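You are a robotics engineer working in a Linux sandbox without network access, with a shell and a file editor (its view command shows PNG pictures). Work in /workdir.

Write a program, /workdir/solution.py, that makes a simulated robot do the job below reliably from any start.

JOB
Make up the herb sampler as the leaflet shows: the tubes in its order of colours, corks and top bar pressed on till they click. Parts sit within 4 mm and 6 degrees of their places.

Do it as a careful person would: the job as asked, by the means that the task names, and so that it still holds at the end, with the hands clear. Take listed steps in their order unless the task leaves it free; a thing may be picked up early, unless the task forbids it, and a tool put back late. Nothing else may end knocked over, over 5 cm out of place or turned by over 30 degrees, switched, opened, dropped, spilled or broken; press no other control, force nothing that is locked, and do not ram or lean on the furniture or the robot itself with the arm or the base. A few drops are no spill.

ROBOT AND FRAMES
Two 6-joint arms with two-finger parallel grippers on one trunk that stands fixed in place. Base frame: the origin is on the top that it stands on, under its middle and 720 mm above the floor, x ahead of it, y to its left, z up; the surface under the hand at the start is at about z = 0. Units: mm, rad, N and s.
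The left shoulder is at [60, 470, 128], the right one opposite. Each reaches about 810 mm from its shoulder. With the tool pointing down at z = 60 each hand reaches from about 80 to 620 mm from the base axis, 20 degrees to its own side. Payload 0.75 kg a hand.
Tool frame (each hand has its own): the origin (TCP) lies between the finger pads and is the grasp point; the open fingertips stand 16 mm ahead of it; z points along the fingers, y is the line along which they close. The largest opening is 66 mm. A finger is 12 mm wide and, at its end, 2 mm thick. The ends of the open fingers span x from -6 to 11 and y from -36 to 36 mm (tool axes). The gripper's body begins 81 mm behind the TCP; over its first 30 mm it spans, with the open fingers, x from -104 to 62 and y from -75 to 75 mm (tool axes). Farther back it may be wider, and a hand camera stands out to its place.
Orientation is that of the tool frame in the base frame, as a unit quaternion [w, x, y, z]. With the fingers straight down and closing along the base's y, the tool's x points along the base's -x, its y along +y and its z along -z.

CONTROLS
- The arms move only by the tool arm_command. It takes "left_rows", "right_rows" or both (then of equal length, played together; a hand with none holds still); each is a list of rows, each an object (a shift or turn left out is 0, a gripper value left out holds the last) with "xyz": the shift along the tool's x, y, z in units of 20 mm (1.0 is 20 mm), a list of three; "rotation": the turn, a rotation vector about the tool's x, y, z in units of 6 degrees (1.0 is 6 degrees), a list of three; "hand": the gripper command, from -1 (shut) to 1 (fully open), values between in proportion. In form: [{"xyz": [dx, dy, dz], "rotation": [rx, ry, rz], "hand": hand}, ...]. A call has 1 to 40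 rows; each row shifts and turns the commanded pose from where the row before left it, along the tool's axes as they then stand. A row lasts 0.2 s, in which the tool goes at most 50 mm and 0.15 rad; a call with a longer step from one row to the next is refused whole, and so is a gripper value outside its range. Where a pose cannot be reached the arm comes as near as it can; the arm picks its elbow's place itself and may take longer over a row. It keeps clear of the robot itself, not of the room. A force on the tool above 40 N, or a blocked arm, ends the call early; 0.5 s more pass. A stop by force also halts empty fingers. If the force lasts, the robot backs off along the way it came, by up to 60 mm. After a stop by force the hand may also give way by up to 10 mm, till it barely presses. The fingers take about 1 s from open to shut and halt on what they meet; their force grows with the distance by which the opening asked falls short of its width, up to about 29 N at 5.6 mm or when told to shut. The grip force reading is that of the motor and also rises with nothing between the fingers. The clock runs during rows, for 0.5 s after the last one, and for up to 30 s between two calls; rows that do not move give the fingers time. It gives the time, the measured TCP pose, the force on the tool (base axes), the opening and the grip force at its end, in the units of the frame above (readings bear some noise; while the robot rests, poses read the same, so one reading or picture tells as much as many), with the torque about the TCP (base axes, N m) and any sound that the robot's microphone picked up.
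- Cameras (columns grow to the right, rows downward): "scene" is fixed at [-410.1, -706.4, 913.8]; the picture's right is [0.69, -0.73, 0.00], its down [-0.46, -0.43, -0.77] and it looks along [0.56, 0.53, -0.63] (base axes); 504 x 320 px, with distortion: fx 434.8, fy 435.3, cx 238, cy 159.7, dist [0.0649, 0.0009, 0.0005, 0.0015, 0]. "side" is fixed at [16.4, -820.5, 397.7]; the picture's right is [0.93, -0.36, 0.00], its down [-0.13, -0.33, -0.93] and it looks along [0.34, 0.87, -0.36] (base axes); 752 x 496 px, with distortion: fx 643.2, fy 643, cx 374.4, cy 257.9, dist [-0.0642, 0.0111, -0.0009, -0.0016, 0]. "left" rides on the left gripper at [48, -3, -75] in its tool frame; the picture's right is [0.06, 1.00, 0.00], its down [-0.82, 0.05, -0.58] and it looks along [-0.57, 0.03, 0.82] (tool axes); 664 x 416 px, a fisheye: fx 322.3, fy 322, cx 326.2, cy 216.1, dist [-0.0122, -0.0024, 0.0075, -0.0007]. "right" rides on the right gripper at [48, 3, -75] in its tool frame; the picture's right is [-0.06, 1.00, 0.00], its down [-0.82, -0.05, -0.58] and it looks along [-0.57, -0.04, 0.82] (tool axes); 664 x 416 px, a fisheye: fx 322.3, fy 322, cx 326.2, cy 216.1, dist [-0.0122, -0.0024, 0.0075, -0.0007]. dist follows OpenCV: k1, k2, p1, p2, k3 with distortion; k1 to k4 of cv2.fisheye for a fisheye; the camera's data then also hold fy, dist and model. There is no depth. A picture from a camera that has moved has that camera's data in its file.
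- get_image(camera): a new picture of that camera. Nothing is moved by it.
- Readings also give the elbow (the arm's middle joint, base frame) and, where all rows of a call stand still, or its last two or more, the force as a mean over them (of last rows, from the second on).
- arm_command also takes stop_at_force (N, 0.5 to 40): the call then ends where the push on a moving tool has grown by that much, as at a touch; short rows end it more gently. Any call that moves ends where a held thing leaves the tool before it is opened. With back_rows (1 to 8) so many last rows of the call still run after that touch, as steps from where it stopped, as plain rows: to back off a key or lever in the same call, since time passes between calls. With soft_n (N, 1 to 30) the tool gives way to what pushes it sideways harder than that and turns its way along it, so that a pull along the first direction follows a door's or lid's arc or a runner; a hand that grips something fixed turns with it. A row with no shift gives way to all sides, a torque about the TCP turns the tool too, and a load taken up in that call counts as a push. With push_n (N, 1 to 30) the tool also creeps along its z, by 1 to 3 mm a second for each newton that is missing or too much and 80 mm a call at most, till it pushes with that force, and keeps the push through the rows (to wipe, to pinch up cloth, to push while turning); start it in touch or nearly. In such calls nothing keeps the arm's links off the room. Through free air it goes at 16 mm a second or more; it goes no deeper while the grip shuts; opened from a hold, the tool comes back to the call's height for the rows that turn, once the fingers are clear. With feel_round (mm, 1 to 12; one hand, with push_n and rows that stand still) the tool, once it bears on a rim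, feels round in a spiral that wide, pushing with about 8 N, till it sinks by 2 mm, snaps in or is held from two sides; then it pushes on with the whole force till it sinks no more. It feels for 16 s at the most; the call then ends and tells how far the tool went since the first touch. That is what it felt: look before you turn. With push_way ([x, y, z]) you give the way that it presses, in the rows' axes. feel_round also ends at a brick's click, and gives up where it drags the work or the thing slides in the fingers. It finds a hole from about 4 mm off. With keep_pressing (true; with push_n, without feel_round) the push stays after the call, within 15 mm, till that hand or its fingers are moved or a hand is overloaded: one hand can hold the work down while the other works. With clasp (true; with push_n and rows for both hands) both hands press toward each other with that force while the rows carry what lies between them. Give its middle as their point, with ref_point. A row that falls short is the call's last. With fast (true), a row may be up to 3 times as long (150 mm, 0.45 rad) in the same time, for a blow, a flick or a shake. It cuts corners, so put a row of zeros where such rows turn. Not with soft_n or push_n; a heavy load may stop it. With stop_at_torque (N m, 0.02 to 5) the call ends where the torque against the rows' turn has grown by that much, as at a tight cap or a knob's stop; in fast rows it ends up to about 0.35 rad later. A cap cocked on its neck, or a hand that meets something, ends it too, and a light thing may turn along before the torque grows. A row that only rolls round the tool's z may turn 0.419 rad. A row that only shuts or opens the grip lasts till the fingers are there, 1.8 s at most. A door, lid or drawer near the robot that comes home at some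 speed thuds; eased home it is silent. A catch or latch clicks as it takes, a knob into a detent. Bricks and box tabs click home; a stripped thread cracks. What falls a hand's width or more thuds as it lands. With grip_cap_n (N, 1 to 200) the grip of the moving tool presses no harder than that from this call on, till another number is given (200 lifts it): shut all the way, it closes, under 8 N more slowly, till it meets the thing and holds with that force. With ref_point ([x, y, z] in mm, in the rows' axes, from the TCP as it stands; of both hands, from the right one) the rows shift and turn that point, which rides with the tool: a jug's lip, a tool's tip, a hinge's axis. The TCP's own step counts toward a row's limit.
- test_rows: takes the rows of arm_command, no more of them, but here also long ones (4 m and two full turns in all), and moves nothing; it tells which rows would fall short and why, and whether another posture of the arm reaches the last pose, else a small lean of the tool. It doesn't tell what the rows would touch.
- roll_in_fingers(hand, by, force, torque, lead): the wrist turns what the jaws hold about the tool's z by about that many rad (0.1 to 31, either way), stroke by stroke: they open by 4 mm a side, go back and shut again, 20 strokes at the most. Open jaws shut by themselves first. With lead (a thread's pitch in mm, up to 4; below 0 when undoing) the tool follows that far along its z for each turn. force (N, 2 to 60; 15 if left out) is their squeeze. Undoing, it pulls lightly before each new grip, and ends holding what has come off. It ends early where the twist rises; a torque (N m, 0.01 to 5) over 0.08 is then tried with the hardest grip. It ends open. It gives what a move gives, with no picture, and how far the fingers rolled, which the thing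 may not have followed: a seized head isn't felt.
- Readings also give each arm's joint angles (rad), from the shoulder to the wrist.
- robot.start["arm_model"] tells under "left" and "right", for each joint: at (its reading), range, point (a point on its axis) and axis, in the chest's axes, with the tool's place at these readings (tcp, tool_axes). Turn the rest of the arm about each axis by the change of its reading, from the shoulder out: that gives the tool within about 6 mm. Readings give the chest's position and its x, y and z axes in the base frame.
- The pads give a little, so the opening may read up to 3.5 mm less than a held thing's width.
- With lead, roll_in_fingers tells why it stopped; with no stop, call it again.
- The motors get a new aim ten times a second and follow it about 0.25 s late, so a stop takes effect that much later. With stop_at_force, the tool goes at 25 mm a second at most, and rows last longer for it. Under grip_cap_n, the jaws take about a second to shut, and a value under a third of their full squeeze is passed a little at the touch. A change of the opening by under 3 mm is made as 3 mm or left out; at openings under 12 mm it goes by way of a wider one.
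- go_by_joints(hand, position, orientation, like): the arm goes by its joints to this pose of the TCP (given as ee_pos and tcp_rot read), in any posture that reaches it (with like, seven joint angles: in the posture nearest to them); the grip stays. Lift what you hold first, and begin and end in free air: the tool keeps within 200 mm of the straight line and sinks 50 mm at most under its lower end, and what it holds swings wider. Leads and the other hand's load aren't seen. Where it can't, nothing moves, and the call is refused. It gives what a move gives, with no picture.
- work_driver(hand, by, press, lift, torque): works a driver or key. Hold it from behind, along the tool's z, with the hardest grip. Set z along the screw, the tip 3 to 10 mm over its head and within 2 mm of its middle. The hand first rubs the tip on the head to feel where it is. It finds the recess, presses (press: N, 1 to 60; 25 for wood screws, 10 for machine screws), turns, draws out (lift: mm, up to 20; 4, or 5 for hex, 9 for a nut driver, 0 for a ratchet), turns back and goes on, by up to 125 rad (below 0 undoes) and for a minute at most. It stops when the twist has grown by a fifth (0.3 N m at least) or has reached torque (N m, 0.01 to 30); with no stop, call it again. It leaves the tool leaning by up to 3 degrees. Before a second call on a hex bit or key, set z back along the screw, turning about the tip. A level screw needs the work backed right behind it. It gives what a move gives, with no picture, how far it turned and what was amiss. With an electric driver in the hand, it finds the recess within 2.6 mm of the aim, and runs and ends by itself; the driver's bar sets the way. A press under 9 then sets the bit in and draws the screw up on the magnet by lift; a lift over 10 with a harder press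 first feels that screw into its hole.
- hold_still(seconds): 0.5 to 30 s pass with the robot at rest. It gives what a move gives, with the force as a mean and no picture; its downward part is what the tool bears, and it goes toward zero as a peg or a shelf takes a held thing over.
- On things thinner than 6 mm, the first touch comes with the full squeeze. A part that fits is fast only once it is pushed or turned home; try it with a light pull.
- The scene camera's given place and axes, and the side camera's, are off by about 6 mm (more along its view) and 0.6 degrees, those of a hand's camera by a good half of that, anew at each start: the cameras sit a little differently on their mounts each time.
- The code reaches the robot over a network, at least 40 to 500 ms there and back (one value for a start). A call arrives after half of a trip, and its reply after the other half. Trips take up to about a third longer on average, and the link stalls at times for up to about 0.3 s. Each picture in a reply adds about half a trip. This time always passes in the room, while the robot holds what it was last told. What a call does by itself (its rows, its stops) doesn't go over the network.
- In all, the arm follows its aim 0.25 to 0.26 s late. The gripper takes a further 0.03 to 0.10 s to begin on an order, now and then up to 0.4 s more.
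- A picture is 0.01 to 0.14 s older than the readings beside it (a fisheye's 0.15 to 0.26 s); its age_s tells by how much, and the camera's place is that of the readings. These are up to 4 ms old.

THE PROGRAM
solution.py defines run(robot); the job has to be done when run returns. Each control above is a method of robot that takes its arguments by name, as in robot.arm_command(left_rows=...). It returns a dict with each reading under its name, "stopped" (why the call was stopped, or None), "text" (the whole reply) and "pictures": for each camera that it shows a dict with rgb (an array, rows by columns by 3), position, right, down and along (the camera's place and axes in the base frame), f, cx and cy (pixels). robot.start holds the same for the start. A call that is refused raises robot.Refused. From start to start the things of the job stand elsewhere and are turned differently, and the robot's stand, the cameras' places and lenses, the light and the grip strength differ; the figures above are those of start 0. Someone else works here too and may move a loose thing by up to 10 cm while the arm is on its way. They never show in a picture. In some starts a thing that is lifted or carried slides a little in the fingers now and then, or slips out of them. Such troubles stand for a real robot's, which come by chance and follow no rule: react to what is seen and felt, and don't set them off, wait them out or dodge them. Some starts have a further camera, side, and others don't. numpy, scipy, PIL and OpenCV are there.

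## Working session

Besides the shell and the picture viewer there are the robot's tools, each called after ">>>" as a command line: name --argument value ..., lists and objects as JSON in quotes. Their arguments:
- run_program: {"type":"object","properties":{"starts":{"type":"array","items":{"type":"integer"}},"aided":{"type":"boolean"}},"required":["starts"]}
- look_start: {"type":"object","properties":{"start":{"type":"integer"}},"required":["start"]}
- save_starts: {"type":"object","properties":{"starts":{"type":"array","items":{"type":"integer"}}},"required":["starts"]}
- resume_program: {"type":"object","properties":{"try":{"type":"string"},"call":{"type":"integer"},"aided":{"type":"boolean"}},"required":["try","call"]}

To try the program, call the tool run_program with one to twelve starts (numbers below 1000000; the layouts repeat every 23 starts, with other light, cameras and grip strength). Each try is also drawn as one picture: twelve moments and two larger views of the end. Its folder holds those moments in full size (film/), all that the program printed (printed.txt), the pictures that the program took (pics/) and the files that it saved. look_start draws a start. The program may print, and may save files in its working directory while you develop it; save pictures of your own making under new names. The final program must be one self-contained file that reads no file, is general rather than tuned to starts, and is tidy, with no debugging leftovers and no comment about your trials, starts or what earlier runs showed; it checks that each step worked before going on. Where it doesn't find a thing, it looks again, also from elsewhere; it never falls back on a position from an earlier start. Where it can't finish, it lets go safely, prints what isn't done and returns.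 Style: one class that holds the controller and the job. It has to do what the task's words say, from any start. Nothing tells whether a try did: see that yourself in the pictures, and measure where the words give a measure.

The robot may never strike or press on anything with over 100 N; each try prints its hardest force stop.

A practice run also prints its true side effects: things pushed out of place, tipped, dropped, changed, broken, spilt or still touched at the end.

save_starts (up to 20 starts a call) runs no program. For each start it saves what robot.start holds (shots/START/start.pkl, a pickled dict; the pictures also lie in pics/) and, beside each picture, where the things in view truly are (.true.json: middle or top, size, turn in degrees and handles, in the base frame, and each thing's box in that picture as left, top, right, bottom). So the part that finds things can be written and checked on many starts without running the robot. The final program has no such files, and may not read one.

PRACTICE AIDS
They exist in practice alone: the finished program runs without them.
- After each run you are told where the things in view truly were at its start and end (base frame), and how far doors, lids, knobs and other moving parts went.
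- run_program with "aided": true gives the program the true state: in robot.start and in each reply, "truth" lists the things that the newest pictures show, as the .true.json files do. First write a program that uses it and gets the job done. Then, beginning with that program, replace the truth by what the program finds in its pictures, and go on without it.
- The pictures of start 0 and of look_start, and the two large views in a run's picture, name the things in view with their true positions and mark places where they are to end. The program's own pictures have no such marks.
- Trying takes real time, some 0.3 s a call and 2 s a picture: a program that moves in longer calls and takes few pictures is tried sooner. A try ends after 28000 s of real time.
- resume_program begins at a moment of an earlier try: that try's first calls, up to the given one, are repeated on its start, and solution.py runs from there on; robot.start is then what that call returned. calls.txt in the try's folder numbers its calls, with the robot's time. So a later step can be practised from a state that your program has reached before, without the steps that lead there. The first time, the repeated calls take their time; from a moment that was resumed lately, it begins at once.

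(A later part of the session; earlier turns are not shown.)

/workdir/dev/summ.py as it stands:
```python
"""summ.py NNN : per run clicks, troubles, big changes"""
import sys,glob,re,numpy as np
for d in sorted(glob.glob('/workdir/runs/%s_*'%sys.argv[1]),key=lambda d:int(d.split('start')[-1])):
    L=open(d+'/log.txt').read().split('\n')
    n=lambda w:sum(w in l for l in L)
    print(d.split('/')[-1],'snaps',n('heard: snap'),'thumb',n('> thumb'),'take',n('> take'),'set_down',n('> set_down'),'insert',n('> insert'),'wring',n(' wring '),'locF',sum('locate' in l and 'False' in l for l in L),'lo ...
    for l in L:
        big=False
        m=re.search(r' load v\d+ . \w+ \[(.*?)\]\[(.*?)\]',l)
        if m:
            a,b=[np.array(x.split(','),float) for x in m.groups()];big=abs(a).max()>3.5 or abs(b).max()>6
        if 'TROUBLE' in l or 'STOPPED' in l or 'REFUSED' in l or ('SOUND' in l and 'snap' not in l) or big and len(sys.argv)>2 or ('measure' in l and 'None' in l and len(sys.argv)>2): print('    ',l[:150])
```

>>> run_program --starts '[30,31,32,33,34,35,36,37,38,39,40,41]'

```text
start 30: the program ran to its end; ended at 1117 s after 645 calls; force stops 0; side effects: none; picture: runs/025_start30/film.png
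truly, at the start (base frame, mm): teak tube stand middle [328.0, -20.0, 73.0], turned -90.0 degrees; moringa tube middle [378.0, 326.0, 61.0], turned -101.0 degrees; roselle tube middle [319.0, 337.0, 61.0], turned -101.0 degrees; lemongrass tube middle [355.0, 212.0, 61.0], turned -101.0 degrees; blue pea tube middle [308.0, 281.0, 61.0], turned -101.0 degrees; turmeric tube middle [296.0, 224.0, 61.0], turned -101.0 degrees; basil tube middle [366.0, 269.0, 61.0], turned -101.0 degrees; cork middle [315.0, -205.0, 13.0], turned -57.0 degrees; cork middle [308.0, -300.0, 18.0], turned 90.0 degrees; cork middle [272.0, -380.0, 12.0], turned 28.0 degrees; cork middle [368.0, -244.0, 18.0], turned 90.0 degrees; cork middle [369.0, -291.0, 18.0], turned 14.0 degrees; cork middle [364.0, -346.0, 18.0], turned 14.0 degrees; top bar middle [443.0, -10.0, 8.0], turned -76.0 degrees; small parts board middle [338.0, -300.0, 3.0], turned -90.0 degrees; filling block middle [337.0, 275.0, 13.0], turned -101.0 degrees
truly, at the end (base frame, mm): teak tube stand middle [328.0, -20.0, 73.0], turned -90.0 degrees; moringa tube middle [327.0, 85.0, 65.0], turned -150.0 degrees; roselle tube middle [328.0, 43.0, 65.0], turned -134.0 degrees; lemongrass tube middle [328.0, 1.0, 65.0], turned -106.0 degrees; blue pea tube middle [328.0, -42.0, 65.0], turned -153.0 degrees; turmeric tube middle [328.0, -83.0, 65.0], turned -115.0 degrees; basil tube middle [328.0, -125.0, 65.0], turned -128.0 degrees; cork middle [327.0, 85.0, 121.0], turned -77.0 degrees; cork middle [328.0, 43.0, 121.0], turned 34.0 degrees; cork middle [328.0, 1.0, 121.0], turned 6.0 degrees; cork middle [328.0, -42.0, 121.0], turned 99.0 degrees; cork middle [328.0, -83.0, 121.0], turned 46.0 degrees; cork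 middle [328.0, -125.0, 121.0], turned 67.0 degrees; top bar middle [328.0, -20.0, 142.0], turned -90.0 degrees; filling block middle [336.0, 275.0, 13.0], turned -101.0 degrees; small parts board middle [338.0, -300.0, 3.0], turned -90.0 degrees

start 31: the program ran to its end; ended at 886 s after 487 calls; force stops 0; side effects: none; picture: runs/025_start31/film.png
truly, at the start (base frame, mm): teak tube stand middle [316.0, 81.0, 73.0], turned -81.0 degrees; moringa tube middle [399.0, 424.0, 61.0], turned -95.0 degrees; roselle tube middle [339.0, 430.0, 61.0], turned -95.0 degrees; lemongrass tube middle [388.0, 309.0, 61.0], turned -95.0 degrees; blue pea tube middle [334.0, 372.0, 61.0], turned -95.0 degrees; turmeric tube middle [329.0, 314.0, 61.0], turned -95.0 degrees; basil tube middle [394.0, 366.0, 61.0], turned -95.0 degrees; cork middle [285.0, -146.0, 18.0], turned -142.0 degrees; cork middle [308.0, -203.0, 18.0], turned 89.0 degrees; cork middle [308.0, -259.0, 18.0], turned 89.0 degrees; cork middle [352.0, -163.0, 18.0], turned -3.0 degrees; cork middle [368.0, -203.0, 18.0], turned 89.0 degrees; cork middle [378.0, -314.0, 13.0], turned 178.0 degrees; top bar middle [432.0, 81.0, 8.0], turned 84.0 degrees; filling block middle [364.0, 369.0, 13.0], turned -95.0 degrees; small parts board middle [338.0, -203.0, 3.0], turned -91.0 degrees
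truly, at the end (base frame, mm): teak tube stand middle [317.0, 81.0, 73.0], turned -81.0 degrees; moringa tube middle [301.0, 185.0, 65.0], turned -153.0 degrees; roselle tube middle [306.0, 143.0, 65.0], turned -137.0 degrees; lemongrass tube middle [313.0, 102.0, 65.0], turned -90.0 degrees; blue pea tube middle [320.0, 60.0, 65.0], turned -141.0 degrees; turmeric tube middle [326.0, 19.0, 65.0], turned -118.0 degrees; basil tube middle [333.0, -23.0, 65.0], turned -130.0 degrees; cork middle [320.0, 60.0, 121.0], turned -128.0 degrees; cork middle [306.0, 143.0, 121.0], turned 175.0 degrees; cork middle [313.0, 102.0, 121.0], turned 164.0 degrees; cork middle [326.0, 19.0, 121.0], turned -42.0 degrees; cork middle [333.0, -23.0, 121.0], turned 163.0 degrees; cork middle [301.0, 185.0, 121.0], turned 3.0 degrees; top bar middle [317.0, 81.0, 142.0], turned 99.0 degrees; filling block middle [363.0, 369.0, 13.0], turned -95.0 degrees; tea towel middle [347.0, -429.0, 15.0], its own corners [[223.0, -391.0, 1.0], [210.0, -513.0, 1.0], [485.0, -526.0, 1.0], [500.0, -384.0, 1.0]], 44% lying open

start 32: the program ran to its end; ended at 1072 s after 626 calls; force stops 0; side effects: none; picture: runs/025_start32/film.png
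truly, at the start (base frame, mm): teak tube stand middle [330.0, 68.0, 73.0], turned -81.0 degrees; moringa tube middle [338.0, 438.0, 61.0], turned -54.0 degrees; roselle tube middle [289.0, 403.0, 61.0], turned -54.0 degrees; lemongrass tube middle [405.0, 344.0, 61.0], turned -54.0 degrees; blue pea tube middle [323.0, 356.0, 61.0], turned -54.0 degrees; turmeric tube middle [356.0, 309.0, 61.0], turned -54.0 degrees; basil tube middle [371.0, 391.0, 61.0], turned -54.0 degrees; cork middle [285.0, -154.0, 18.0], turned 99.0 degrees; cork middle [322.0, -206.0, 18.0], turned 17.0 degrees; cork middle [323.0, -266.0, 18.0], turned 36.0 degrees; cork middle [344.0, -145.0, 18.0], turned 99.0 degrees; cork middle [372.0, -185.0, 18.0], turned 177.0 degrees; cork middle [374.0, -253.0, 18.0], turned 31.0 degrees; top bar middle [446.0, 51.0, 8.0], turned -90.0 degrees; filling block middle [347.0, 374.0, 13.0], turned -54.0 degrees; sampler leaflet middle [621.0, 177.0, 133.0], turned -91.0 degrees
truly, at the end (base frame, mm): teak tube stand middle [330.0, 75.0, 73.0], turned -79.0 degrees; moringa tube middle [312.0, 178.0, 65.0], turned -113.0 degrees; roselle tube middle [319.0, 137.0, 65.0], turned -88.0 degrees; lemongrass tube middle [327.0, 95.0, 65.0], turned -84.0 degrees; blue pea tube middle [334.0, 54.0, 65.0], turned -94.0 degrees; turmeric tube middle [342.0, 12.0, 65.0], turned -45.0 degrees; basil tube middle [350.0, -28.0, 65.0], turned -119.0 degrees; cork middle [334.0, 54.0, 121.0], turned 70.0 degrees; cork middle [350.0, -28.0, 121.0], turned 43.0 degrees; cork middle [319.0, 137.0, 121.0], turned 66.0 degrees; cork middle [312.0, 178.0, 121.0], turned -19.0 degrees; cork middle [342.0, 12.0, 121.0], turned -169.0 degrees; cork middle [327.0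, 95.0, 121.0], turned 114.0 degrees; top bar middle [330.0, 75.0, 142.0], turned -80.0 degrees; filling block middle [347.0, 374.0, 13.0], turned -54.0 degrees; tea towel middle [347.0, -429.0, 15.0], its own corners [[223.0, -391.0, 1.0], [210.0, -513.0, 1.0], [485.0, -526.0, 1.0], [499.0, -384.0, 1.0]], 44% lying open

start 33: the program ran to its end; ended at 695 s after 263 calls; force stops 0; side effects: none; picture: runs/025_start33/film.png
truly, at the start (base frame, mm): teak tube stand middle [349.0, 16.0, 73.0], turned -95.0 degrees; moringa tube middle [353.0, 378.0, 61.0], turned -90.0 degrees; roselle tube middle [293.0, 379.0, 61.0], turned -90.0 degrees; lemongrass tube middle [353.0, 262.0, 61.0], turned -90.0 degrees; blue pea tube middle [293.0, 321.0, 61.0], turned -90.0 degrees; turmeric tube middle [293.0, 263.0, 61.0], turned -90.0 degrees; basil tube middle [353.0, 320.0, 61.0], turned -90.0 degrees; cork middle [277.0, -186.0, 13.0], turned -143.0 degrees; cork middle [311.0, -260.0, 18.0], turned 16.0 degrees; cork middle [336.0, -344.0, 18.0], turned 174.0 degrees; cork middle [368.0, -215.0, 18.0], turned 95.0 degrees; cork middle [389.0, -257.0, 18.0], turned 72.0 degrees; cork middle [271.0, -319.0, 12.0], turned 17.0 degrees; top bar middle [441.0, 144.0, 8.0], turned -92.0 degrees; small parts board middle [343.0, -273.0, 3.0], turned -85.0 degrees; sampler leaflet middle [602.0, -83.0, 133.0], turned -95.0 degrees
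truly, at the end (base frame, mm): teak tube stand middle [349.0, 16.0, 73.0], turned -95.0 degrees; moringa tube middle [194.0, 323.0, 13.0], turned -27.0 degrees; roselle tube middle [354.0, 79.0, 65.0], turned -134.0 degrees; lemongrass tube middle [351.0, 36.0, 65.0], turned -105.0 degrees; blue pea tube middle [293.0, 321.0, 61.0], turned -90.0 degrees; turmeric tube middle [293.0, 263.0, 61.0], turned -90.0 degrees; basil tube middle [353.0, 320.0, 61.0], turned -90.0 degrees; cork middle [277.0, -186.0, 13.0], turned -143.0 degrees; cork middle [311.0, -260.0, 18.0], turned 16.0 degrees; cork middle [336.0, -344.0, 18.0], turned 174.0 degrees; cork middle [368.0, -215.0, 18.0], turned 95.0 degrees; cork middle [389.0, -257.0, 18.0], turned 72.0 degrees; cork middle [271.0, -319.0, 12.0], turned 17.0 degrees; top bar middle [441.0, 144.0, 8.0], turned -92.0 degrees; filling block middle [323.0, 320.0, 13.0], turned -90.0 degrees; small parts board middle [343.0, -273.0, 3.0], turned -85.0 degrees
Stopped, because no tube is to be had. Not done: tube 1, tube 6, tube 5, tube 4, cork 4, cork 5, cork 6, cork 3, cork 2, cork 1, top bar.

start 34: the program ran to its end; ended at 2645 s after 1580 calls; force stops 0; side effects: none; picture: runs/025_start34/film.png
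truly, at the start (base frame, mm): teak tube stand middle [273.0, 106.0, 73.0], turned 100.0 degrees; moringa tube middle [350.0, 465.0, 61.0], turned -89.0 degrees; roselle tube middle [290.0, 464.0, 61.0], turned -89.0 degrees; lemongrass tube middle [352.0, 349.0, 61.0], turned -89.0 degrees; blue pea tube middle [291.0, 406.0, 61.0], turned -89.0 degrees; turmeric tube middle [292.0, 348.0, 61.0], turned -89.0 degrees; basil tube middle [351.0, 407.0, 61.0], turned -89.0 degrees; cork middle [308.0, -144.0, 18.0], turned 90.0 degrees; cork middle [308.0, -200.0, 18.0], turned 90.0 degrees; cork middle [311.0, -297.0, 13.0], turned -17.0 degrees; cork middle [368.0, -144.0, 18.0], turned 90.0 degrees; cork middle [364.0, -209.0, 18.0], turned 135.0 degrees; cork middle [368.0, -256.0, 18.0], turned 90.0 degrees; top bar middle [449.0, -5.0, 8.0], turned 76.0 degrees; small parts board middle [338.0, -200.0, 3.0], turned -90.0 degrees; filling block middle [321.0, 407.0, 13.0], turned -89.0 degrees
truly, at the end (base frame, mm): teak tube stand middle [273.0, 106.0, 73.0], turned 100.0 degrees; moringa tube middle [292.0, 2.0, 65.0], turned 135.0 degrees; roselle tube middle [284.0, 44.0, 65.0], turned -152.0 degrees; lemongrass tube middle [277.0, 85.0, 65.0], turned -132.0 degrees; blue pea tube middle [270.0, 127.0, 65.0], turned -138.0 degrees; turmeric tube middle [262.0, 168.0, 65.0], turned -112.0 degrees; basil tube middle [254.0, 209.0, 65.0], turned -142.0 degrees; cork middle [277.0, 85.0, 121.0], turned 108.0 degrees; cork middle [292.0, 2.0, 121.0], turned 113.0 degrees; cork middle [262.0, 168.0, 121.0], turned -112.0 degrees; cork middle [284.0, 44.0, 121.0], turned 129.0 degrees; cork middle [270.0, 127.0, 121.0], turned 134.0 degrees; cork middle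 [78.0, -94.0, 12.0], turned 129.0 degrees; top bar middle [449.0, -5.0, 8.0], turned 76.0 degrees; filling block middle [321.0, 407.0, 13.0], turned -89.0 degrees; tea towel middle [347.0, -429.0, 15.0], its own corners [[223.0, -391.0, 1.0], [210.0, -513.0, 1.0], [485.0, -526.0, 1.0], [500.0, -384.0, 1.0]], 44% lying open
Stopped, because no cork is to be had. Not done: cork 6, top bar.

start 35: the program ran to its end; ended at 779 s after 469 calls; force stops 0; side effects: none; picture: runs/025_start35/film.png
truly, at the start (base frame, mm): teak tube stand middle [306.0, 23.0, 73.0], turned 100.0 degrees; moringa tube middle [389.0, 408.0, 61.0], turned -82.0 degrees; roselle tube middle [329.0, 399.0, 61.0], turned -82.0 degrees; lemongrass tube middle [405.0, 293.0, 61.0], turned -82.0 degrees; blue pea tube middle [338.0, 342.0, 61.0], turned -82.0 degrees; turmeric tube middle [346.0, 285.0, 61.0], turned -82.0 degrees; basil tube middle [397.0, 350.0, 61.0], turned -82.0 degrees; cork middle [266.0, -176.0, 13.0], turned 93.0 degrees; cork middle [320.0, -259.0, 18.0], turned 172.0 degrees; cork middle [308.0, -306.0, 18.0], turned 90.0 degrees; cork middle [380.0, -173.0, 18.0], turned -12.0 degrees; cork middle [368.0, -250.0, 18.0], turned 90.0 degrees; cork middle [366.0, -350.0, 14.0], turned 0.0 degrees; top bar middle [456.0, -126.0, 8.0], turned -79.0 degrees; small parts board middle [338.0, -250.0, 3.0], turned -90.0 degrees; filling block middle [367.0, 346.0, 13.0], turned -82.0 degrees
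truly, at the end (base frame, mm): teak tube stand middle [306.0, 23.0, 73.0], turned 100.0 degrees; moringa tube middle [323.0, -80.0, 65.0], turned -136.0 degrees; roselle tube middle [317.0, -39.0, 65.0], turned -132.0 degrees; lemongrass tube middle [309.0, 2.0, 65.0], turned -108.0 degrees; blue pea tube middle [301.0, 43.0, 65.0], turned -122.0 degrees; turmeric tube middle [295.0, 85.0, 65.0], turned -114.0 degrees; basil tube middle [287.0, 126.0, 65.0], turned -143.0 degrees; cork middle [266.0, -176.0, 13.0], turned 93.0 degrees; cork middle [320.0, -259.0, 18.0], turned 172.0 degrees; cork middle [308.0, -306.0, 18.0], turned 90.0 degrees; cork middle [309.0, 2.0, 121.0], turned -15.0 degrees; cork middle [305.0, -105.0, 54.0], turned 32.0 degrees; cork middle [366.0, -350.0, 14.0], turned 0.0 degrees; top bar middle [456.0, -126.0, 8.0], turned -79.0 degrees; filling block middle [367.0, 346.0, 13.0], turned -82.0 degrees; tea towel middle [347.0, -479.0, 15.0], its own corners [[223.0, -441.0, 1.0], [210.0, -563.0, 1.0], [485.0, -576.0, 1.0], [499.0, -434.0, 1.0]], 44% lying open
Stopped, because cork 2 does not click. Not done: cork 2, cork 1, cork 4, cork 5, cork 6, top bar.

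start 36: the program ran to its end; ended at 825 s after 468 calls; force stops 0; side effects: none; picture: runs/025_start36/film.png
truly, at the start (base frame, mm): teak tube stand middle [330.0, -3.0, 73.0], turned -89.0 degrees; moringa tube middle [403.0, 326.0, 61.0], turned -90.0 degrees; roselle tube middle [343.0, 326.0, 61.0], turned -90.0 degrees; lemongrass tube middle [404.0, 210.0, 61.0], turned -90.0 degrees; blue pea tube middle [344.0, 268.0, 61.0], turned -90.0 degrees; turmeric tube middle [344.0, 210.0, 61.0], turned -90.0 degrees; basil tube middle [404.0, 268.0, 61.0], turned -90.0 degrees; cork middle [322.0, -231.0, 18.0], turned -139.0 degrees; cork middle [269.0, -343.0, 12.0], turned -176.0 degrees; cork middle [319.0, -399.0, 13.0], turned -156.0 degrees; cork middle [368.0, -244.0, 18.0], turned 90.0 degrees; cork middle [368.0, -300.0, 18.0], turned 90.0 degrees; cork middle [368.0, -356.0, 18.0], turned 90.0 degrees; top bar middle [446.0, -15.0, 8.0], turned -97.0 degrees; small parts board middle [338.0, -300.0, 3.0], turned -90.0 degrees; filling block middle [374.0, 268.0, 13.0], turned -90.0 degrees
truly, at the end (base frame, mm): teak tube stand middle [331.0, -3.0, 73.0], turned -89.0 degrees; moringa tube middle [330.0, 102.0, 65.0], turned -141.0 degrees; roselle tube middle [329.0, 60.0, 65.0], turned -121.0 degrees; lemongrass tube middle [330.0, 18.0, 65.0], turned -111.0 degrees; blue pea tube middle [331.0, -25.0, 65.0], turned -126.0 degrees; turmeric tube middle [332.0, -66.0, 65.0], turned -120.0 degrees; basil tube middle [332.0, -108.0, 65.0], turned -133.0 degrees; cork middle [331.0, -25.0, 121.0], turned -107.0 degrees; cork middle [269.0, -343.0, 12.0], turned -176.0 degrees; cork middle [319.0, -399.0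, 13.0], turned -156.0 degrees; cork middle [332.0, -66.0, 121.0], turned 115.0 degrees; cork middle [82.0, -112.0, 12.0], turned 57.0 degrees; cork middle [368.0, -356.0, 18.0], turned 90.0 degrees; top bar middle [446.0, -15.0, 8.0], turned -97.0 degrees; small parts board middle [338.0, -300.0, 3.0], turned -90.0 degrees; filling block middle [373.0, 268.0, 13.0], turned -89.0 degrees
Stopped, because cork 6 does not click. Not done: cork 6, cork 3, cork 2, cork 1, top bar.

start 37: the program ran to its end; ended at 862 s after 512 calls; force stops 0; side effects: none; picture: runs/025_start37/film.png
truly, at the start (base frame, mm): teak tube stand middle [340.0, 37.0, 73.0], turned -92.0 degrees; moringa tube middle [361.0, 402.0, 61.0], turned -88.0 degrees; roselle tube middle [301.0, 399.0, 61.0], turned -88.0 degrees; lemongrass tube middle [366.0, 286.0, 61.0], turned -88.0 degrees; blue pea tube middle [303.0, 341.0, 61.0], turned -88.0 degrees; turmeric tube middle [306.0, 283.0, 61.0], turned -88.0 degrees; basil tube middle [363.0, 344.0, 61.0], turned -88.0 degrees; cork middle [296.0, -215.0, 18.0], turned 98.0 degrees; cork middle [293.0, -283.0, 18.0], turned -24.0 degrees; cork middle [312.0, -326.0, 18.0], turned 98.0 degrees; cork middle [355.0, -207.0, 18.0], turned 98.0 degrees; cork middle [383.0, -254.0, 18.0], turned 12.0 degrees; cork middle [371.0, -318.0, 18.0], turned 98.0 degrees; top bar middle [444.0, 98.0, 8.0], turned -83.0 degrees; small parts board middle [334.0, -267.0, 3.0], turned -82.0 degrees; filling block middle [333.0, 343.0, 13.0], turned -88.0 degrees
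truly, at the end (base frame, mm): teak tube stand middle [340.0, 37.0, 73.0], turned -92.0 degrees; moringa tube middle [343.0, 141.0, 65.0], turned -152.0 degrees; roselle tube middle [342.0, 100.0, 65.0], turned -133.0 degrees; lemongrass tube middle [341.0, 58.0, 65.0], turned -115.0 degrees; blue pea tube middle [339.0, 16.0, 65.0], turned -143.0 degrees; turmeric tube middle [339.0, -26.0, 65.0], turned -97.0 degrees; basil tube middle [337.0, -68.0, 65.0], turned -130.0 degrees; cork middle [339.0, -26.0, 121.0], turned 109.0 degrees; cork middle [343.0, 141.0, 121.0], turned 68.0 degrees; cork middle [342.0, 100.0, 121.0], turned 123.0 degrees; cork middle [339.0, 16.0, 121.0], turned 130.0 degrees; cork middle [337.0, -68.0, 121.0], turned 36.0 degrees; cork middle [341.0, 58.0, 121.0], turned -170.0 degrees; top bar middle [340.0, 37.0, 142.0], turned -92.0 degrees; filling block middle [331.0, 343.0, 13.0], turned -88.0 degrees; tea towel middle [347.0, -479.0, 15.0], its own corners [[223.0, -441.0, 1.0], [210.0, -563.0, 1.0], [485.0, -576.0, 1.0], [500.0, -434.0, 1.0]], 44% lying open

start 38: the program ran to its end; ended at 1184 s after 608 calls; force stops 0; side effects: none; picture: runs/025_start38/film.png
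truly, at the start (base frame, mm): teak tube stand middle [324.0, 59.0, 73.0], turned -85.0 degrees; moringa tube middle [368.0, 406.0, 61.0], turned -74.0 degrees; roselle tube middle [310.0, 389.0, 61.0], turned -74.0 degrees; lemongrass tube middle [400.0, 295.0, 61.0], turned -74.0 degrees; blue pea tube middle [326.0, 334.0, 61.0], turned -74.0 degrees; turmeric tube middle [343.0, 278.0, 61.0], turned -74.0 degrees; basil tube middle [384.0, 350.0, 61.0], turned -74.0 degrees; cork middle [290.0, -137.0, 13.0], turned 167.0 degrees; cork middle [291.0, -240.0, 18.0], turned 83.0 degrees; cork middle [315.0, -341.0, 12.0], turned -175.0 degrees; cork middle [341.0, -170.0, 18.0], turned -165.0 degrees; cork middle [351.0, -248.0, 18.0], turned 83.0 degrees; cork middle [385.0, -303.0, 13.0], turned 107.0 degrees; top bar middle [444.0, 54.0, 8.0], turned -86.0 degrees; small parts board middle [321.0, -244.0, 3.0], turned -97.0 degrees; filling block middle [355.0, 342.0, 13.0], turned -74.0 degrees
truly, at the end (base frame, mm): teak tube stand middle [324.0, 59.0, 73.0], turned -85.0 degrees; moringa tube middle [314.0, 164.0, 65.0], turned -133.0 degrees; roselle tube middle [319.0, 122.0, 65.0], turned -112.0 degrees; lemongrass tube middle [323.0, 80.0, 65.0], turned -72.0 degrees; blue pea tube middle [326.0, 38.0, 65.0], turned -118.0 degrees; turmeric tube middle [330.0, -3.0, 65.0], turned -94.0 degrees; basil tube middle [333.0, -46.0, 65.0], turned -109.0 degrees; cork middle [319.0, 122.0, 121.0], turned 170.0 degrees; cork middle [330.0, -3.0, 121.0], turned 103.0 degrees; cork middle [323.0, 80.0, 121.0], turned 5.0 degrees; cork middle [326.0, 38.0, 121.0], turned -146.0 degrees; cork middle [333.0, -46.0, 121.0], turned 108.0 degrees; cork middle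 [314.0, 164.0, 121.0], turned -125.0 degrees; top bar middle [324.0, 59.0, 142.0], turned -85.0 degrees; filling block middle [355.0, 342.0, 13.0], turned -74.0 degrees; tea towel middle [347.0, -479.0, 15.0], its own corners [[223.0, -441.0, 1.0], [210.0, -563.0, 1.0], [485.0, -576.0, 1.0], [499.0, -434.0, 1.0]], 44% lying open

start 39: the program ran to its end; ended at 872 s after 530 calls; force stops 1, the hardest at 40 N; side effects: none; picture: runs/025_start39/film.png
truly, at the start (base frame, mm): teak tube stand middle [286.0, -22.0, 73.0], turned -65.0 degrees; moringa tube middle [388.0, 319.0, 61.0], turned -105.0 degrees; roselle tube middle [330.0, 334.0, 61.0], turned -105.0 degrees; lemongrass tube middle [359.0, 207.0, 61.0], turned -105.0 degrees; blue pea tube middle [316.0, 278.0, 61.0], turned -105.0 degrees; turmeric tube middle [301.0, 222.0, 61.0], turned -105.0 degrees; basil tube middle [373.0, 263.0, 61.0], turned -105.0 degrees; cork middle [303.0, -214.0, 12.0], turned 95.0 degrees; cork middle [288.0, -317.0, 14.0], turned -105.0 degrees; cork middle [352.0, -351.0, 18.0], turned 168.0 degrees; cork middle [407.0, -247.0, 18.0], turned 83.0 degrees; cork middle [401.0, -302.0, 18.0], turned 83.0 degrees; cork middle [377.0, -391.0, 12.0], turned -91.0 degrees; top bar middle [439.0, 5.0, 8.0], turned -94.0 degrees; small parts board middle [371.0, -299.0, 3.0], turned -97.0 degrees; filling block middle [345.0, 270.0, 13.0], turned -105.0 degrees
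truly, at the end (base frame, mm): teak tube stand middle [286.0, -22.0, 73.0], turned -65.0 degrees; moringa tube middle [242.0, 73.0, 65.0], turned -142.0 degrees; roselle tube middle [258.0, 35.0, 65.0], turned -143.0 degrees; lemongrass tube middle [277.0, -3.0, 65.0], turned -113.0 degrees; blue pea tube middle [295.0, -41.0, 65.0], turned -133.0 degrees; turmeric tube middle [313.0, -78.0, 65.0], turned -156.0 degrees; basil tube middle [331.0, -116.0, 65.0], turned -31.0 degrees; cork middle [295.0, -41.0, 121.0], turned 133.0 degrees; cork middle [288.0, -317.0, 14.0], turned -105.0 degrees; cork middle [352.0, -351.0, 18.0], turned 168.0 degrees; cork middle [315.0, -78.0, 127.0], turned 130.0 degrees; cork middle [401.0, -302.0, 18.0], turned 83.0 degrees; cork middle [377.0, -391.0, 12.0], turned -91.0 degrees; top bar middle [439.0, 5.0, 8.0], turned -94.0 degrees; small parts board middle [371.0, -299.0, 3.0], turned -97.0 degrees; filling block middle [345.0, 271.0, 13.0], turned -105.0 degrees
Stopped, because cork 5 does not click. Not done: cork 5, cork 6, cork 3, cork 2, cork 1, top bar.

start 40: the program ran to its end; ended at 2236 s after 1398 calls; force stops 0; side effects: none; picture: runs/025_start40/film.png
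truly, at the start (base frame, mm): teak tube stand middle [352.0, 26.0, 73.0], turned -102.0 degrees; moringa tube middle [354.0, 403.0, 61.0], turned -63.0 degrees; roselle tube middle [300.0, 376.0, 61.0], turned -63.0 degrees; lemongrass tube middle [406.0, 300.0, 61.0], turned -63.0 degrees; blue pea tube middle [327.0, 324.0, 61.0], turned -63.0 degrees; turmeric tube middle [353.0, 273.0, 61.0], turned -63.0 degrees; basil tube middle [380.0, 352.0, 61.0], turned -63.0 degrees; cork middle [308.0, -194.0, 18.0], turned 90.0 degrees; cork middle [320.0, -256.0, 18.0], turned 141.0 degrees; cork middle [298.0, -356.0, 13.0], turned 2.0 degrees; cork middle [377.0, -145.0, 13.0], turned -18.0 degrees; cork middle [413.0, -225.0, 14.0], turned -78.0 degrees; cork middle [368.0, -306.0, 18.0], turned 90.0 degrees; top bar middle [463.0, -135.0, 8.0], turned -87.0 degrees; small parts board middle [338.0, -250.0, 3.0], turned -90.0 degrees; filling block middle [353.0, 338.0, 13.0], turned -63.0 degrees
truly, at the end (base frame, mm): teak tube stand middle [354.0, 26.0, 73.0], turned -103.0 degrees; moringa tube middle [365.0, 156.0, 52.0], turned -169.0 degrees; roselle tube middle [368.0, 86.0, 65.0], turned -114.0 degrees; lemongrass tube middle [359.0, 46.0, 65.0], turned -94.0 degrees; blue pea tube middle [349.0, 5.0, 65.0], turned -105.0 degrees; turmeric tube middle [340.0, -36.0, 65.0], turned -75.0 degrees; basil tube middle [332.0, -78.0, 65.0], turned -141.0 degrees; cork middle [349.0, 5.0, 121.0], turned 105.0 degrees; cork middle [340.0, -36.0, 121.0], turned 164.0 degrees; cork middle [683.0, 143.0, 14.0], turned 10.0 degrees; cork middle [359.0, 46.0, 121.0], turned 95.0 degrees; cork middle [368.0, 86.0, 121.0], turned -55.0 degrees; cork middle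 [332.0, -78.0, 121.0], turned 125.0 degrees; top bar middle [463.0, -135.0, 8.0], turned -87.0 degrees; filling block middle [367.0, 277.0, 13.0], turned -51.0 degrees; tea towel middle [347.0, -479.0, 15.0], its own corners [[223.0, -441.0, 1.0], [210.0, -563.0, 1.0], [485.0, -576.0, 1.0], [500.0, -434.0, 1.0]], 44% lying open
Stopped, because no cork is to be had. Not done: cork 1, top bar.

start 41: the program ran to its end; ended at 1237 s after 608 calls; force stops 0; side effects: none; picture: runs/025_start41/film.png
truly, at the start (base frame, mm): teak tube stand middle [283.0, 67.0, 73.0], turned -104.0 degrees; moringa tube middle [378.0, 391.0, 61.0], turned -94.0 degrees; roselle tube middle [318.0, 396.0, 61.0], turned -94.0 degrees; lemongrass tube middle [370.0, 276.0, 61.0], turned -94.0 degrees; blue pea tube middle [314.0, 338.0, 61.0], turned -94.0 degrees; turmeric tube middle [310.0, 280.0, 61.0], turned -94.0 degrees; basil tube middle [374.0, 334.0, 61.0], turned -94.0 degrees; cork middle [294.0, -207.0, 18.0], turned 23.0 degrees; cork middle [310.0, -255.0, 18.0], turned 87.0 degrees; cork middle [255.0, -318.0, 13.0], turned -89.0 degrees; cork middle [372.0, -202.0, 18.0], turned 87.0 degrees; cork middle [386.0, -244.0, 18.0], turned 5.0 degrees; cork middle [410.0, -353.0, 13.0], turned -131.0 degrees; top bar middle [443.0, 13.0, 8.0], turned -88.0 degrees; small parts board middle [340.0, -256.0, 3.0], turned -93.0 degrees; filling block middle [344.0, 336.0, 13.0], turned -94.0 degrees
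truly, at the end (base frame, mm): teak tube stand middle [283.0, 67.0, 73.0], turned -104.0 degrees; moringa tube middle [308.0, 169.0, 65.0], turned -169.0 degrees; roselle tube middle [297.0, 128.0, 65.0], turned -152.0 degrees; lemongrass tube middle [287.0, 87.0, 65.0], turned -121.0 degrees; blue pea tube middle [278.0, 47.0, 65.0], turned -156.0 degrees; turmeric tube middle [267.0, 5.0, 65.0], turned 159.0 degrees; basil tube middle [258.0, -35.0, 65.0], turned -145.0 degrees; cork middle [267.0, 5.0, 121.0], turned 19.0 degrees; cork middle [287.0, 87.0, 121.0], turned 123.0 degrees; cork middle [297.0, 128.0, 121.0], turned 8.0 degrees; cork middle [278.0, 47.0, 121.0], turned 63.0 degrees; cork middle [258.0, -35.0, 121.0], turned 14.0 degrees; cork middle [308.0, 169.0, 121.0], turned 154.0 degrees; top bar middle [283.0, 67.0, 142.0], turned -104.0 degrees; filling block middle [343.0, 336.0, 13.0], turned -94.0 degrees; tea towel middle [347.0, -479.0, 15.0], its own corners [[223.0, -441.0, 1.0], [210.0, -563.0, 1.0], [485.0, -576.0, 1.0], [499.0, -434.0, 1.0]], 44% lying open
```

```bash
cd /workdir/dev; cp -r src src_025; python3 summ.py 025 | cut -c1-130 | awk '{k=$0; sub(/^ *\[[0-9]+ [0-9]+s\] /,"",k); if(k==p){c++}else{if(c)print "      (x" c+1 ")"; c=0; print} p=k}' | head -120; grep -H DROP ../runs/025_*/log.txt | sed 's/.*start//; s/log.txt//' | tr '\n' ';' | cut -c1-1800
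```

```text
025_start30 snaps 7 thumb 7 take 19 set_down 3 insert 14 wring 13 locF 2 loadF 0 trackNone 1 [645 1117s] CH
     [146 241s] TROUBLE in insert L [-105.0, 0.0, 10.0] : the stand is not where it was
     [155 260s] SOUND heard: thud
     [156 261s] TROUBLE in carry L [24] 52 0.80 : the tube has slipped out of the fingers
     [262 455s] TROUBLE in take tube([320.1, 323.9, 65.8] t0) plan(L [-29, 18, 0] c1) : the tube is not where it was
     [369 622s] SOUND heard: thud
     [370 623s] TROUBLE in carry R [24] 30 0.48 : the cork has slipped out of the fingers
025_start31 snaps 7 thumb 7 take 16 set_down 2 insert 12 wring 7 locF 0 loadF 0 trackNone 0 [487 886s] CHE
     [135 241s] TROUBLE in carry L [24] 52 0.80 : the tube has slipped out of the fingers
     [265 469s] SOUND heard: thud
     [266 470s] TROUBLE in carry R [24] 30 0.48 : the cork has slipped out of the fingers
025_start32 snaps 7 thumb 7 take 20 set_down 5 insert 14 wring 3 locF 0 loadF 0 trackNone 1 [626 1072s] CH
     [151 245s] SOUND heard: thud
     [152 246s] TROUBLE in carry L [24] 52 0.80 : the tube has slipped out of the fingers
     [249 429s] TROUBLE in carry R [24] 30 0.48 : the cork has slipped out of the fingers
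     [495 855s] TROUBLE in carry L [24] 36.00 0.95 : the cork cannot be brought to its place
     [497 856s] TROUBLE in carry L [24] 30 0.48 : the cork cannot be brought to its place
     [535 929s] TROUBLE in insert L [105.0, 0.0, 109.0] : the stand is not where it was
     [579 1000s] TROUBLE in carry L [[328.3, 80.2, 134.0] [328.3, 80.2, 134.0]] 30 0.50 : the top bar has slipped out of the finge
025_start33 snaps 0 thumb 0 take 3 set_down 0 insert 2 wring 2 locF 0 loadF 0 trackNone 0 [263 694s] CHE
     [115 188s] TROUBLE in carry L [24] 52 0.80 : the tube has slipped out of the fingers
     [123 198s] TROUBLE in put tube 1 : no tube is to be had
      (x11)
025_start34 snaps 5 thumb 5 take 24 set_down 17 insert 11 wring 4 locF 1 loadF 0 trackNone 0 [1580 2645s] C
     [55 92s] SOUND heard: thud
     [56 94s] TROUBLE in carry L [24] 52 0.80 : the tube has slipped out of the fingers
     [70 141s] TROUBLE in carry L [24] 36.00 0.95 : the tube cannot be brought to its place
     [72 142s] TROUBLE in carry L [24] 52 0.80 : the tube cannot be brought to its place
     [87 191s] TROUBLE in carry L [24] 36.00 0.95 : the tube cannot be brought to its place
     [89 193s] TROUBLE in carry L [24] 52 0.80 : the tube cannot be brought to its place
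     [104 242s] TROUBLE in carry L [24] 36.00 0.95 : the tube cannot be brought to its place
     [106 243s] TROUBLE in carry L [24] 52 0.80 : the tube cannot be brought to its place
     [121 290s] TROUBLE in carry L [24] 36.00 0.95 : the tube cannot be brought to its place
     [123 292s] TROUBLE in carry L [24] 52 0.80 : the tube cannot be brought to its place
     [138 341s] TROUBLE in carry L [24] 36.00 0.95 : the tube cannot be brought to its place
     [140 343s] TROUBLE in carry L [24] 52 0.80 : the tube cannot be brought to its place
     [156 394s] TROUBLE in carry L [24] 36.00 0.95 : the tube cannot be brought to its place
     [158 395s] TROUBLE in carry L [24] 52 0.80 : the tube cannot be brought to its place
     [174 445s] TROUBLE in carry L [24] 36.00 0.95 : the tube cannot be brought to its place
     [176 446s] TROUBLE in carry L [24] 52 0.80 : the tube cannot be brought to its place
     [188 492s] TROUBLE in take tube([405.5, 269.1, 12.6] t89) plan(L [-3, 18, -7] c20) : the tube is not where it was
     [535 1102s] TROUBLE in carry L [24] 30 0.48 : the cork has slipped out of the fingers
     [743 1444s] TROUBLE in put cork 6 : no cork is to be had
      (x12)
025_start35 snaps 1 thumb 12 take 9 set_down 0 insert 7 wring 1 locF 0 loadF 0 trackNone 0 [469 779s] CHE
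     [115 210s] TROUBLE in carry L [24] 52 0.80 : the tube has slipped out of the fingers
     [268 482s] SOUND heard: thud
     [269 483s] TROUBLE in carry R [24] 30 0.48 : the cork has slipped out of the fingers
     [288 512s] TROUBLE in put cork 2 : cork 2 does not click
      (x11)
025_start36 snaps 2 thumb 9 take 10 set_down 0 insert 8 wring 5 locF 0 loadF 0 trackNone 0 [468 825s] CHE
     [169 316s] TROUBLE in carry L [24] 52 0.80 : the tube has slipped out of the fingers
     [332 621s] TROUBLE in carry R [24] 30 0.48 : the cork has slipped out of the fingers
     [349 648s] TROUBLE in put cork 6 : cork 6 does not click
     [355 653s] TROUBLE in put cork 6 : cork 6 sits askew
     [372 680s] TROUBLE in put cork 6 : cork 6 does not click
     [378 686s] TROUBLE in put cork 6 : cork 6 sits askew
     [396 715s] TROUBLE in put cork 6 : cork 6 does not click
     [402 720s] TROUBLE in put cork 6 : cork 6 sits askew
     [417 743s] TROUBLE in put cork 6 : cork 6 does not click
     [424 752s] TROUBLE in put cork 6 : cork 6 sits askew
     [438 773s] TROUBLE in put cork 6 : cork 6 does not click
      (x3)
025_start37 snaps 7 thumb 7 take 17 set_down 2 insert 13 wring 6 locF 0 loadF 0 trackNone 0 [512 862s] CHE
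     [176 298s] TROUBLE in carry L [24] 52 0.80 : the tube has slipped out of the fingers
     [318 523s] TROUBLE in carry R [24] 30 0.48 : the cork has slipped out of the fingers
025_start38 snaps 7 thumb 7 take 22 set_down 5 insert 13 wring 5 locF 0 loadF 1 trackNone 1 [608 1184s] CH
     [61 109s] STOPPED arm_command stopped in row 6 (left hand): the held thing left the tool; the commanded pose is now the measu
     [61 109s] TROUBLE in carry L [24] 52 0.80 : the tube has slipped out of the fingers
      (x2)
     [352 633s] SOUND heard: thud
     [353 634s] TROUBLE in carry R [24] 30 0.48 : the cork has slipped out of the fingers
     [560 1099s] TROUBLE in carry L [[330.0, 59.4, 134.0] [330.0, 59.4, 134.0]] 30 0.50 : the top bar has slipped out of the finge
025_start39 snaps 1 thumb 10 take 11 set_down 1 insert 8 wring 2 locF 1 loadF 0 trackNone 1 [530 872s] CHE
     [148 246s] TROUBLE in insert L [-105.0, 0.0, 10.0] : the stand is not where it was
     [157 268s] SOUND heard: thud
     [158 269s] TROUBLE in carry L [24] 52 0.80 : the tube has slipped out of the fingers
     [172 311s] TROUBLE in take tube([401.7, 616.8, 10.7] t90) plan(L [351, 10, 13] c39) : the tube is not where it was
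     [318 581s] TROUBLE in carry R [24] 30 0.48 : the cork has slipped out of the fingers
     [342 614s] TROUBLE in put cork 5 : cork 5 does not click
      (x3)
     [388 673s] TROUBLE in put cork 5 : cork 5 sits askew
     [412 708s] TROUBLE in put cork 5 : cork 5 does not click
      (x2)
     [438 743s] TROUBLE in put cork 5 : cork 5 sits askew
     [460 774s] STOPPED arm_command stopped in row 4 (right hand): the force on the tool passed its limit at 40 N (the readings ar
     [460 774s] TROUBLE in thumb cork 5 3.86 : stopped in row 4 (right hand): the force on the tool passed its limit at 40 N (the 
     [481 802s] TROUBLE in put cork 5 : cork 5 does not click
      (x3)
025_start40 snaps 5 thumb 5 take 23 set_down 10 insert 12 wring 5 locF 1 loadF 0 trackNone 1 [1398 2236s] C
     [147 233s] TROUBLE in take tube([381.4, 347.7, 61.1] t0) plan(L [-6, 26, 0] c3) : the tube is not where it was
     [390 654s] SOUND heard: thud
     [391 655s] TROUBLE in carry L [24] 30 0.48 : the cork has slipped out of the fingers
     [561 1031s] TROUBLE in carry R [24] 36.00 0.95 : the cork cannot be brought to its place
     [563 1033s] TROUBLE in carry R [24] 30 0.48 : the cork cannot be brought to its place
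     [625 1146s] TROUBLE in put cork 1 : cork 1 is not in its place
     [714 1274s] TROUBLE in put cork 1 : no cork is to be had
      (x10)
025_start41 snaps 7 thumb 7 take 22 set_down 6 insert 13 wring 5 locF 0 loadF 0 trackNone 0 [608 1237s] CH
     [161 306s] TROUBLE in carry L [24] 52 0.80 : the tube has slipped out of the fingers
     [306 576s] TROUBLE in carry R [24] 30 0.48 : the cork has slipped out of the fingers
     [558 1141s] TROUBLE in carry L [[284.2, 67.2, 134.0] [284.2, 67.2, 134.0]] 30 0.50 : the top bar has slipped out of the finge
30/:[154 259s] DROP tube [279.0, 201.6, 215.5];30/:[368 620s] DROP cork [266.5, -160.8, 146.3];31/:[133 237s] DROP tube [331.4, -22.5, 171.1];31/:[264 467s] DROP cork [263.2, -33.6, 167.3];32/:[150 244s] DROP tube [342.8, 114.7, 255.6];32/:[247 426s] DROP cork [326.4, -106.5, 106.8];32/:[577 998s] DROP top bar [444.5, 57.2, 87.8];33/:[113 185s] DROP tube [234.4, 388.1, 189.4];34/:[54 91s] DROP tube [331.8, 272.5, 241.4];34/:[533 1100s] DROP cork [204.5, -19.3, 103.4];35/:[113 206s] DROP tube [324.8, 42.8, 175.5];35/:[267 480s] DROP cork [288.1, -85.6, 183.3];36/:[167 313s] DROP tube [292.5, -64.6, 171.0];36/:[330 618s] DROP cork [313.0, -105.9, 166.1];37/:[174 296s] DROP tube [277.3, 89.0, 172.5];37/:[316 520s] DROP cork [298.2, -238.8, 122.4];38/:[165 304s] DROP tube [265.2, -6.3, 172.4];38/:[351 631s] DROP cork [288.7, -2.0, 196.7];38/:[558 1096s] DROP top bar [450.1, 55.5, 62.7];39/:[156 266s] DROP tube [290.5, 373.1, 250.7];39/:[316 578s] DROP cork [306.8, -80.5, 169.2];40/:[116 184s] DROP tube [342.8, 402.4, 149.3];40/:[389 653s] DROP cork [256.4, 150.3, 121.2];41/:[159 302s] DROP tube [282.2, 210.1, 192.3];41/:[304 574s] DROP cork [355.6, -188.7, 99.6];41/:[556 1138s] DROP top bar [433.9, 18.1, 56.3];
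```

```bash
cd /workdir/dev; cat lg.sh; ./lg.sh 025_start35 '^\[267 ' 24 | cut -c1-150; echo; ./lg.sh 025_start36 '^\[330 ' 50 'pressed|ease' | cut -c1-150; echo;  ./lg.sh 025_start39 '^\[316 ' 60 'pressed|ease|track|recover' | cut -c1-150
```

```text
#!/bin/bash
# lg.sh run 'start pattern' [lines] : the log from the first match on, without the small stuff
awk "/$2/{p=1} p" /workdir/runs/$1/log.txt | grep -vE "${4:-track v[0-9]* .-?0\.[0-9], -?0\.[0-9], -?0\.[0-9]\]|^ |^Trace|^$}" | sed -E 's/^\[([0-9]*) [0-9]*s\] +/\1 /' | cut -c1-150 | head -${3:-60}
267 DROP cork [288.1, -85.6, 183.3]
268 SOUND heard: thud
269 TROUBLE in carry R [24] 30 0.48 : the cork has slipped out of the fingers
269 > recover 
271 > put cork 2
271 > inspect cork 2
273 measure v273 cork 2 None
276 measure v276 cork 2 [-0.2, 1.5, 1.3][-0.4, -0.8, -0.0]
276 > inspect cork 2
278 measure v278 cork 2 [0.4, -1.1, 1.1][0.5, -0.1, -0.0]
278 > thumb cork 2 0.05
282 ease [0.4, -0.0, -5.5, -0.2] -> [-0.4, -0.4, -2.5, -0.2]
283 ease [-0.4, -0.4, -2.5, -0.2] -> [-0.1, 0.1, 1.3, -0.4]
284 ease [-0.1, 0.1, -7.7, -0.4] -> [-0.0, 0.2, -1.6, 0.3]
284 touch [-63.2, -0.0, 132.4] lean 8
285 pressed [-0.7, -0.6, -4.5] [-1.8, 0.9, 1.9]
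286 pressed [-2.6, -2.1, -16.1] [0.4, 1.3, 2.9]
287 pressed [-1.7, 0.0, -10.3] [2.4, 0.4, -4.4]
288 TROUBLE in put cork 2 : cork 2 does not click
288 > recover 
290 > put cork 2
290 > inspect cork 2
292 measure v292 cork 2 [-0.8, 1.4, 1.2][-0.3, -1.6, 0.0]
292 > inspect cork 2

330 DROP cork [313.0, -105.9, 166.1]
332 TROUBLE in carry R [24] 30 0.48 : the cork has slipped out of the fingers
332 > recover 
334 > put cork 6
334 > inspect cork 6
336 track v336 [-0.4, -0.1, -0.0][0.0, -0.0, 0.0] fit(69 0.96)
336 measure v336 cork 6 None
339 track v339 [-0.1, -0.1, -0.0][-0.0, 0.0, -0.1] fit(145 0.88)
339 measure v339 cork 6 [10.7, -0.3, -32.2][-1.0, -8.5, 0.0]
339 > inspect cork 6
341 track v341 [0.0, -0.0, -0.0][-0.0, 0.0, -0.0] fit(141 0.88)
341 measure v341 cork 6 [5.7, 0.9, -29.7][2.3, 1.5, -0.0]
341 > thumb cork 6 0
344 track v344 [0.1, -0.2, 0.0][0.0, -0.0, -0.0] fit(71 0.92)
346 touch [-105.1, 0.6, 131.1] lean 8
349 TROUBLE in put cork 6 : cork 6 does not click
349 > recover 
351 > put cork 6
351 > inspect cork 6
353 track v353 [-0.1, 0.0, -0.0][0.0, -0.0, 0.0] fit(77 0.93)
353 measure v353 cork 6 [-0.6, 0.8, -11.9][-1.1, 0.6, -0.0]
353 > inspect cork 6
355 track v355 [-0.1, 0.1, -0.0][0.0, -0.0, 0.0] fit(72 0.92)
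355 measure v355 cork 6 [3.5, 3.2, -21.4][-2.1, -0.8, 0.0]
355 TROUBLE in put cork 6 : cork 6 sits askew
355 > recover 
357 > put cork 6
357 > inspect cork 6
359 track v359 [0.0, 0.0, 0.0][0.0, -0.0, 0.0] fit(76 0.90)
359 measure v359 cork 6 None
362 track v362 [-0.0, 0.0, 0.0][-0.0, 0.0, -0.1] fit(142 0.88)
362 measure v362 cork 6 [8.8, -0.2, -18.9][-0.2, -9.8, -0.0]
362 > inspect cork 6
364 track v364 [-0.0, -0.0, 0.0][-0.0, -0.0, -0.0] fit(143 0.90)
364 measure v364 cork 6 [1.8, -0.5, -1.7][-0.2, -0.4, 0.0]
364 > thumb cork 6 0
367 track v367 [0.0, -0.2, 0.0][0.0, -0.0, 0.0] fit(71 0.92)
369 touch [-105.8, -0.4, 129.8] lean 8
372 TROUBLE in put cork 6 : cork 6 does not click
372 > recover 
374 > put cork 6
374 > inspect cork 6
376 track v376 [0.0, 0.0, 0.0][0.0, 0.0, 0.0] fit(75 0.90)
376 measure v376 cork 6 [3.1, 2.8, -20.5][-2.0, -0.5, 0.0]
376 > inspect cork 6
378 track v378 [0.1, -0.0, -0.0][0.0, 0.0, 0.0] fit(73 0.92)
378 measure v378 cork 6 [3.3, 3.9, -25.0][-2.7, 1.3, 0.0]
378 TROUBLE in put cork 6 : cork 6 sits askew
378 > recover 
380 > put cork 6

316 DROP cork [306.8, -80.5, 169.2]
318 TROUBLE in carry R [24] 30 0.48 : the cork has slipped out of the fingers
320 > put cork 5
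320 > inspect cork 5
322 measure v322 cork 5 [-0.6, -0.5, 0.7][1.3, -0.1, 0.0]
322 > inspect cork 5
324 measure v324 cork 5 None
327 measure v327 cork 5 [2.7, 1.4, 5.0][-1.5, 1.1, 0.0]
327 > thumb cork 5 3.96
332 touch [-63.1, -0.2, 143.5] lean 9
342 TROUBLE in put cork 5 : cork 5 does not click
344 > put cork 5
344 > inspect cork 5
346 measure v346 cork 5 [2.4, 0.7, 3.3][-0.1, 1.1, -0.0]
346 > thumb cork 5 2.31
352 touch [-62.7, -0.1, 142.5] lean -1
362 TROUBLE in put cork 5 : cork 5 does not click
364 > put cork 5
364 > inspect cork 5
366 measure v366 cork 5 [3.0, 0.7, 1.5][-0.5, 0.4, 0.0]
366 > thumb cork 5 0.50
374 touch [-63.4, -1.0, 141.8] lean 25
384 TROUBLE in put cork 5 : cork 5 does not click
386 > put cork 5
386 > inspect cork 5
388 measure v388 cork 5 [-1.5, 0.5, 6.8][-5.0, 23.6, 0.0]
388 TROUBLE in put cork 5 : cork 5 sits askew
390 > put cork 5
390 > inspect cork 5
392 measure v392 cork 5 [-1.4, 0.5, 7.1][-4.5, 24.3, 0.0]
392 > inspect cork 5
394 measure v394 cork 5 None
397 measure v397 cork 5 [4.3, 0.7, 5.1][-0.4, 1.1, 0.0]
397 > thumb cork 5 4.10
402 touch [-62.3, -0.2, 142.4] lean 9
412 TROUBLE in put cork 5 : cork 5 does not click
414 > put cork 5
414 > inspect cork 5
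416 measure v416 cork 5 None
419 measure v419 cork 5 [1.9, 0.5, 0.8][-0.4, 1.6, 0.0]
419 > thumb cork 5 0
424 touch [-62.4, -0.4, 141.3] lean -1
434 TROUBLE in put cork 5 : cork 5 does not click
436 > put cork 5
436 > inspect cork 5
438 measure v438 cork 5 [3.5, 2.9, 8.5][11.7, -0.4, 0.0]
438 TROUBLE in put cork 5 : cork 5 sits askew
440 > put cork 5
440 > inspect cork 5
442 measure v442 cork 5 None
445 measure v445 cork 5 [3.7, 0.5, 4.9][0.2, 1.0, 0.0]
445 > inspect cork 5
447 measure v447 cork 5 [3.7, 0.8, 4.9][-0.2, 0.8, 0.0]
447 > thumb cork 5 3.86
452 touch [-62.7, -0.1, 141.4] lean -1
460 STOPPED arm_command stopped in row 4 (right hand): the force on the tool passed its limit at 40 N (the readings are from after the stop); the comm
460 TROUBLE in thumb cork 5 3.86 : stopped in row 4 (right hand): the force on the tool passed its limit at 40 N (the readings are from after the stop
462 > put cork 5
462 > inspect cork 5
464 measure v464 cork 5 [0.5, 0.3, -4.7][1.0, 0.6, -0.0]
```

```bash
cd /workdir/dev; cat show.py; rm -f /tmp/a.png; python3 show.py 3 1.6 025_start35:276,278:200,40,470,260 025_start36:339:200,40,470,260 025_start39:322,327,388:200,40,470,260
```

```text
"""show.py run:num[:crop] ... -> /tmp/a.png with the believed stand, fingers and load drawn in"""
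import sys
from off import *
ims=[];cache={}
cols=int(sys.argv[1]);scale=float(sys.argv[2])
for a in sys.argv[3:]:
    name,nums,*box=a.split(':');R=cache.setdefault(name,None) or Run(name);cache[name]=R
    for num in nums.split(','):
        k=max(k for k,e in enumerate(R.views) if e['number']<=int(num))
        v=R.view(k);H=R.H
        if k+1<len(R.views):
            e=R.views[k+1];H.state=e['state'].copy();H.place(v)
            for arm,l in zip((H.left,H.right),e['world']['loads']):
                if arm.load and l: arm.load.held=l['held']
        im=image(v,scale)
        outline(im,v,H.stand(),stand_outline,scale,(255,255,0),.8);outline(im,v,v.tool,lambda e:finger_outline(v.opening),scale,(0,255,0),.8)
        for arm in (H.left,H.right):
            if arm.load: outline(im,v,H.pose(arm)@arm.load.held,arm.load.kind.outline,scale,(255,0,255),.8)
        for p in H.parts: outline(im,v,p.pose,p.kind.outline,scale,(0,0,255),.7)
        if box: l,t,r,b=(np.array(box[0].split(','),float)*scale).astype(int);im=im[t:b,l:r].copy()
        ims.append(label(im,'%s %d %s'%(name,v.number,v.arm.name)))
ims+=[0*ims[0]]*(-len(ims)%cols)
cv2.imwrite('/tmp/a.png',np.vstack([np.hstack(ims[i:i+cols]) for i in range(0,len(ims),cols)]))
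```

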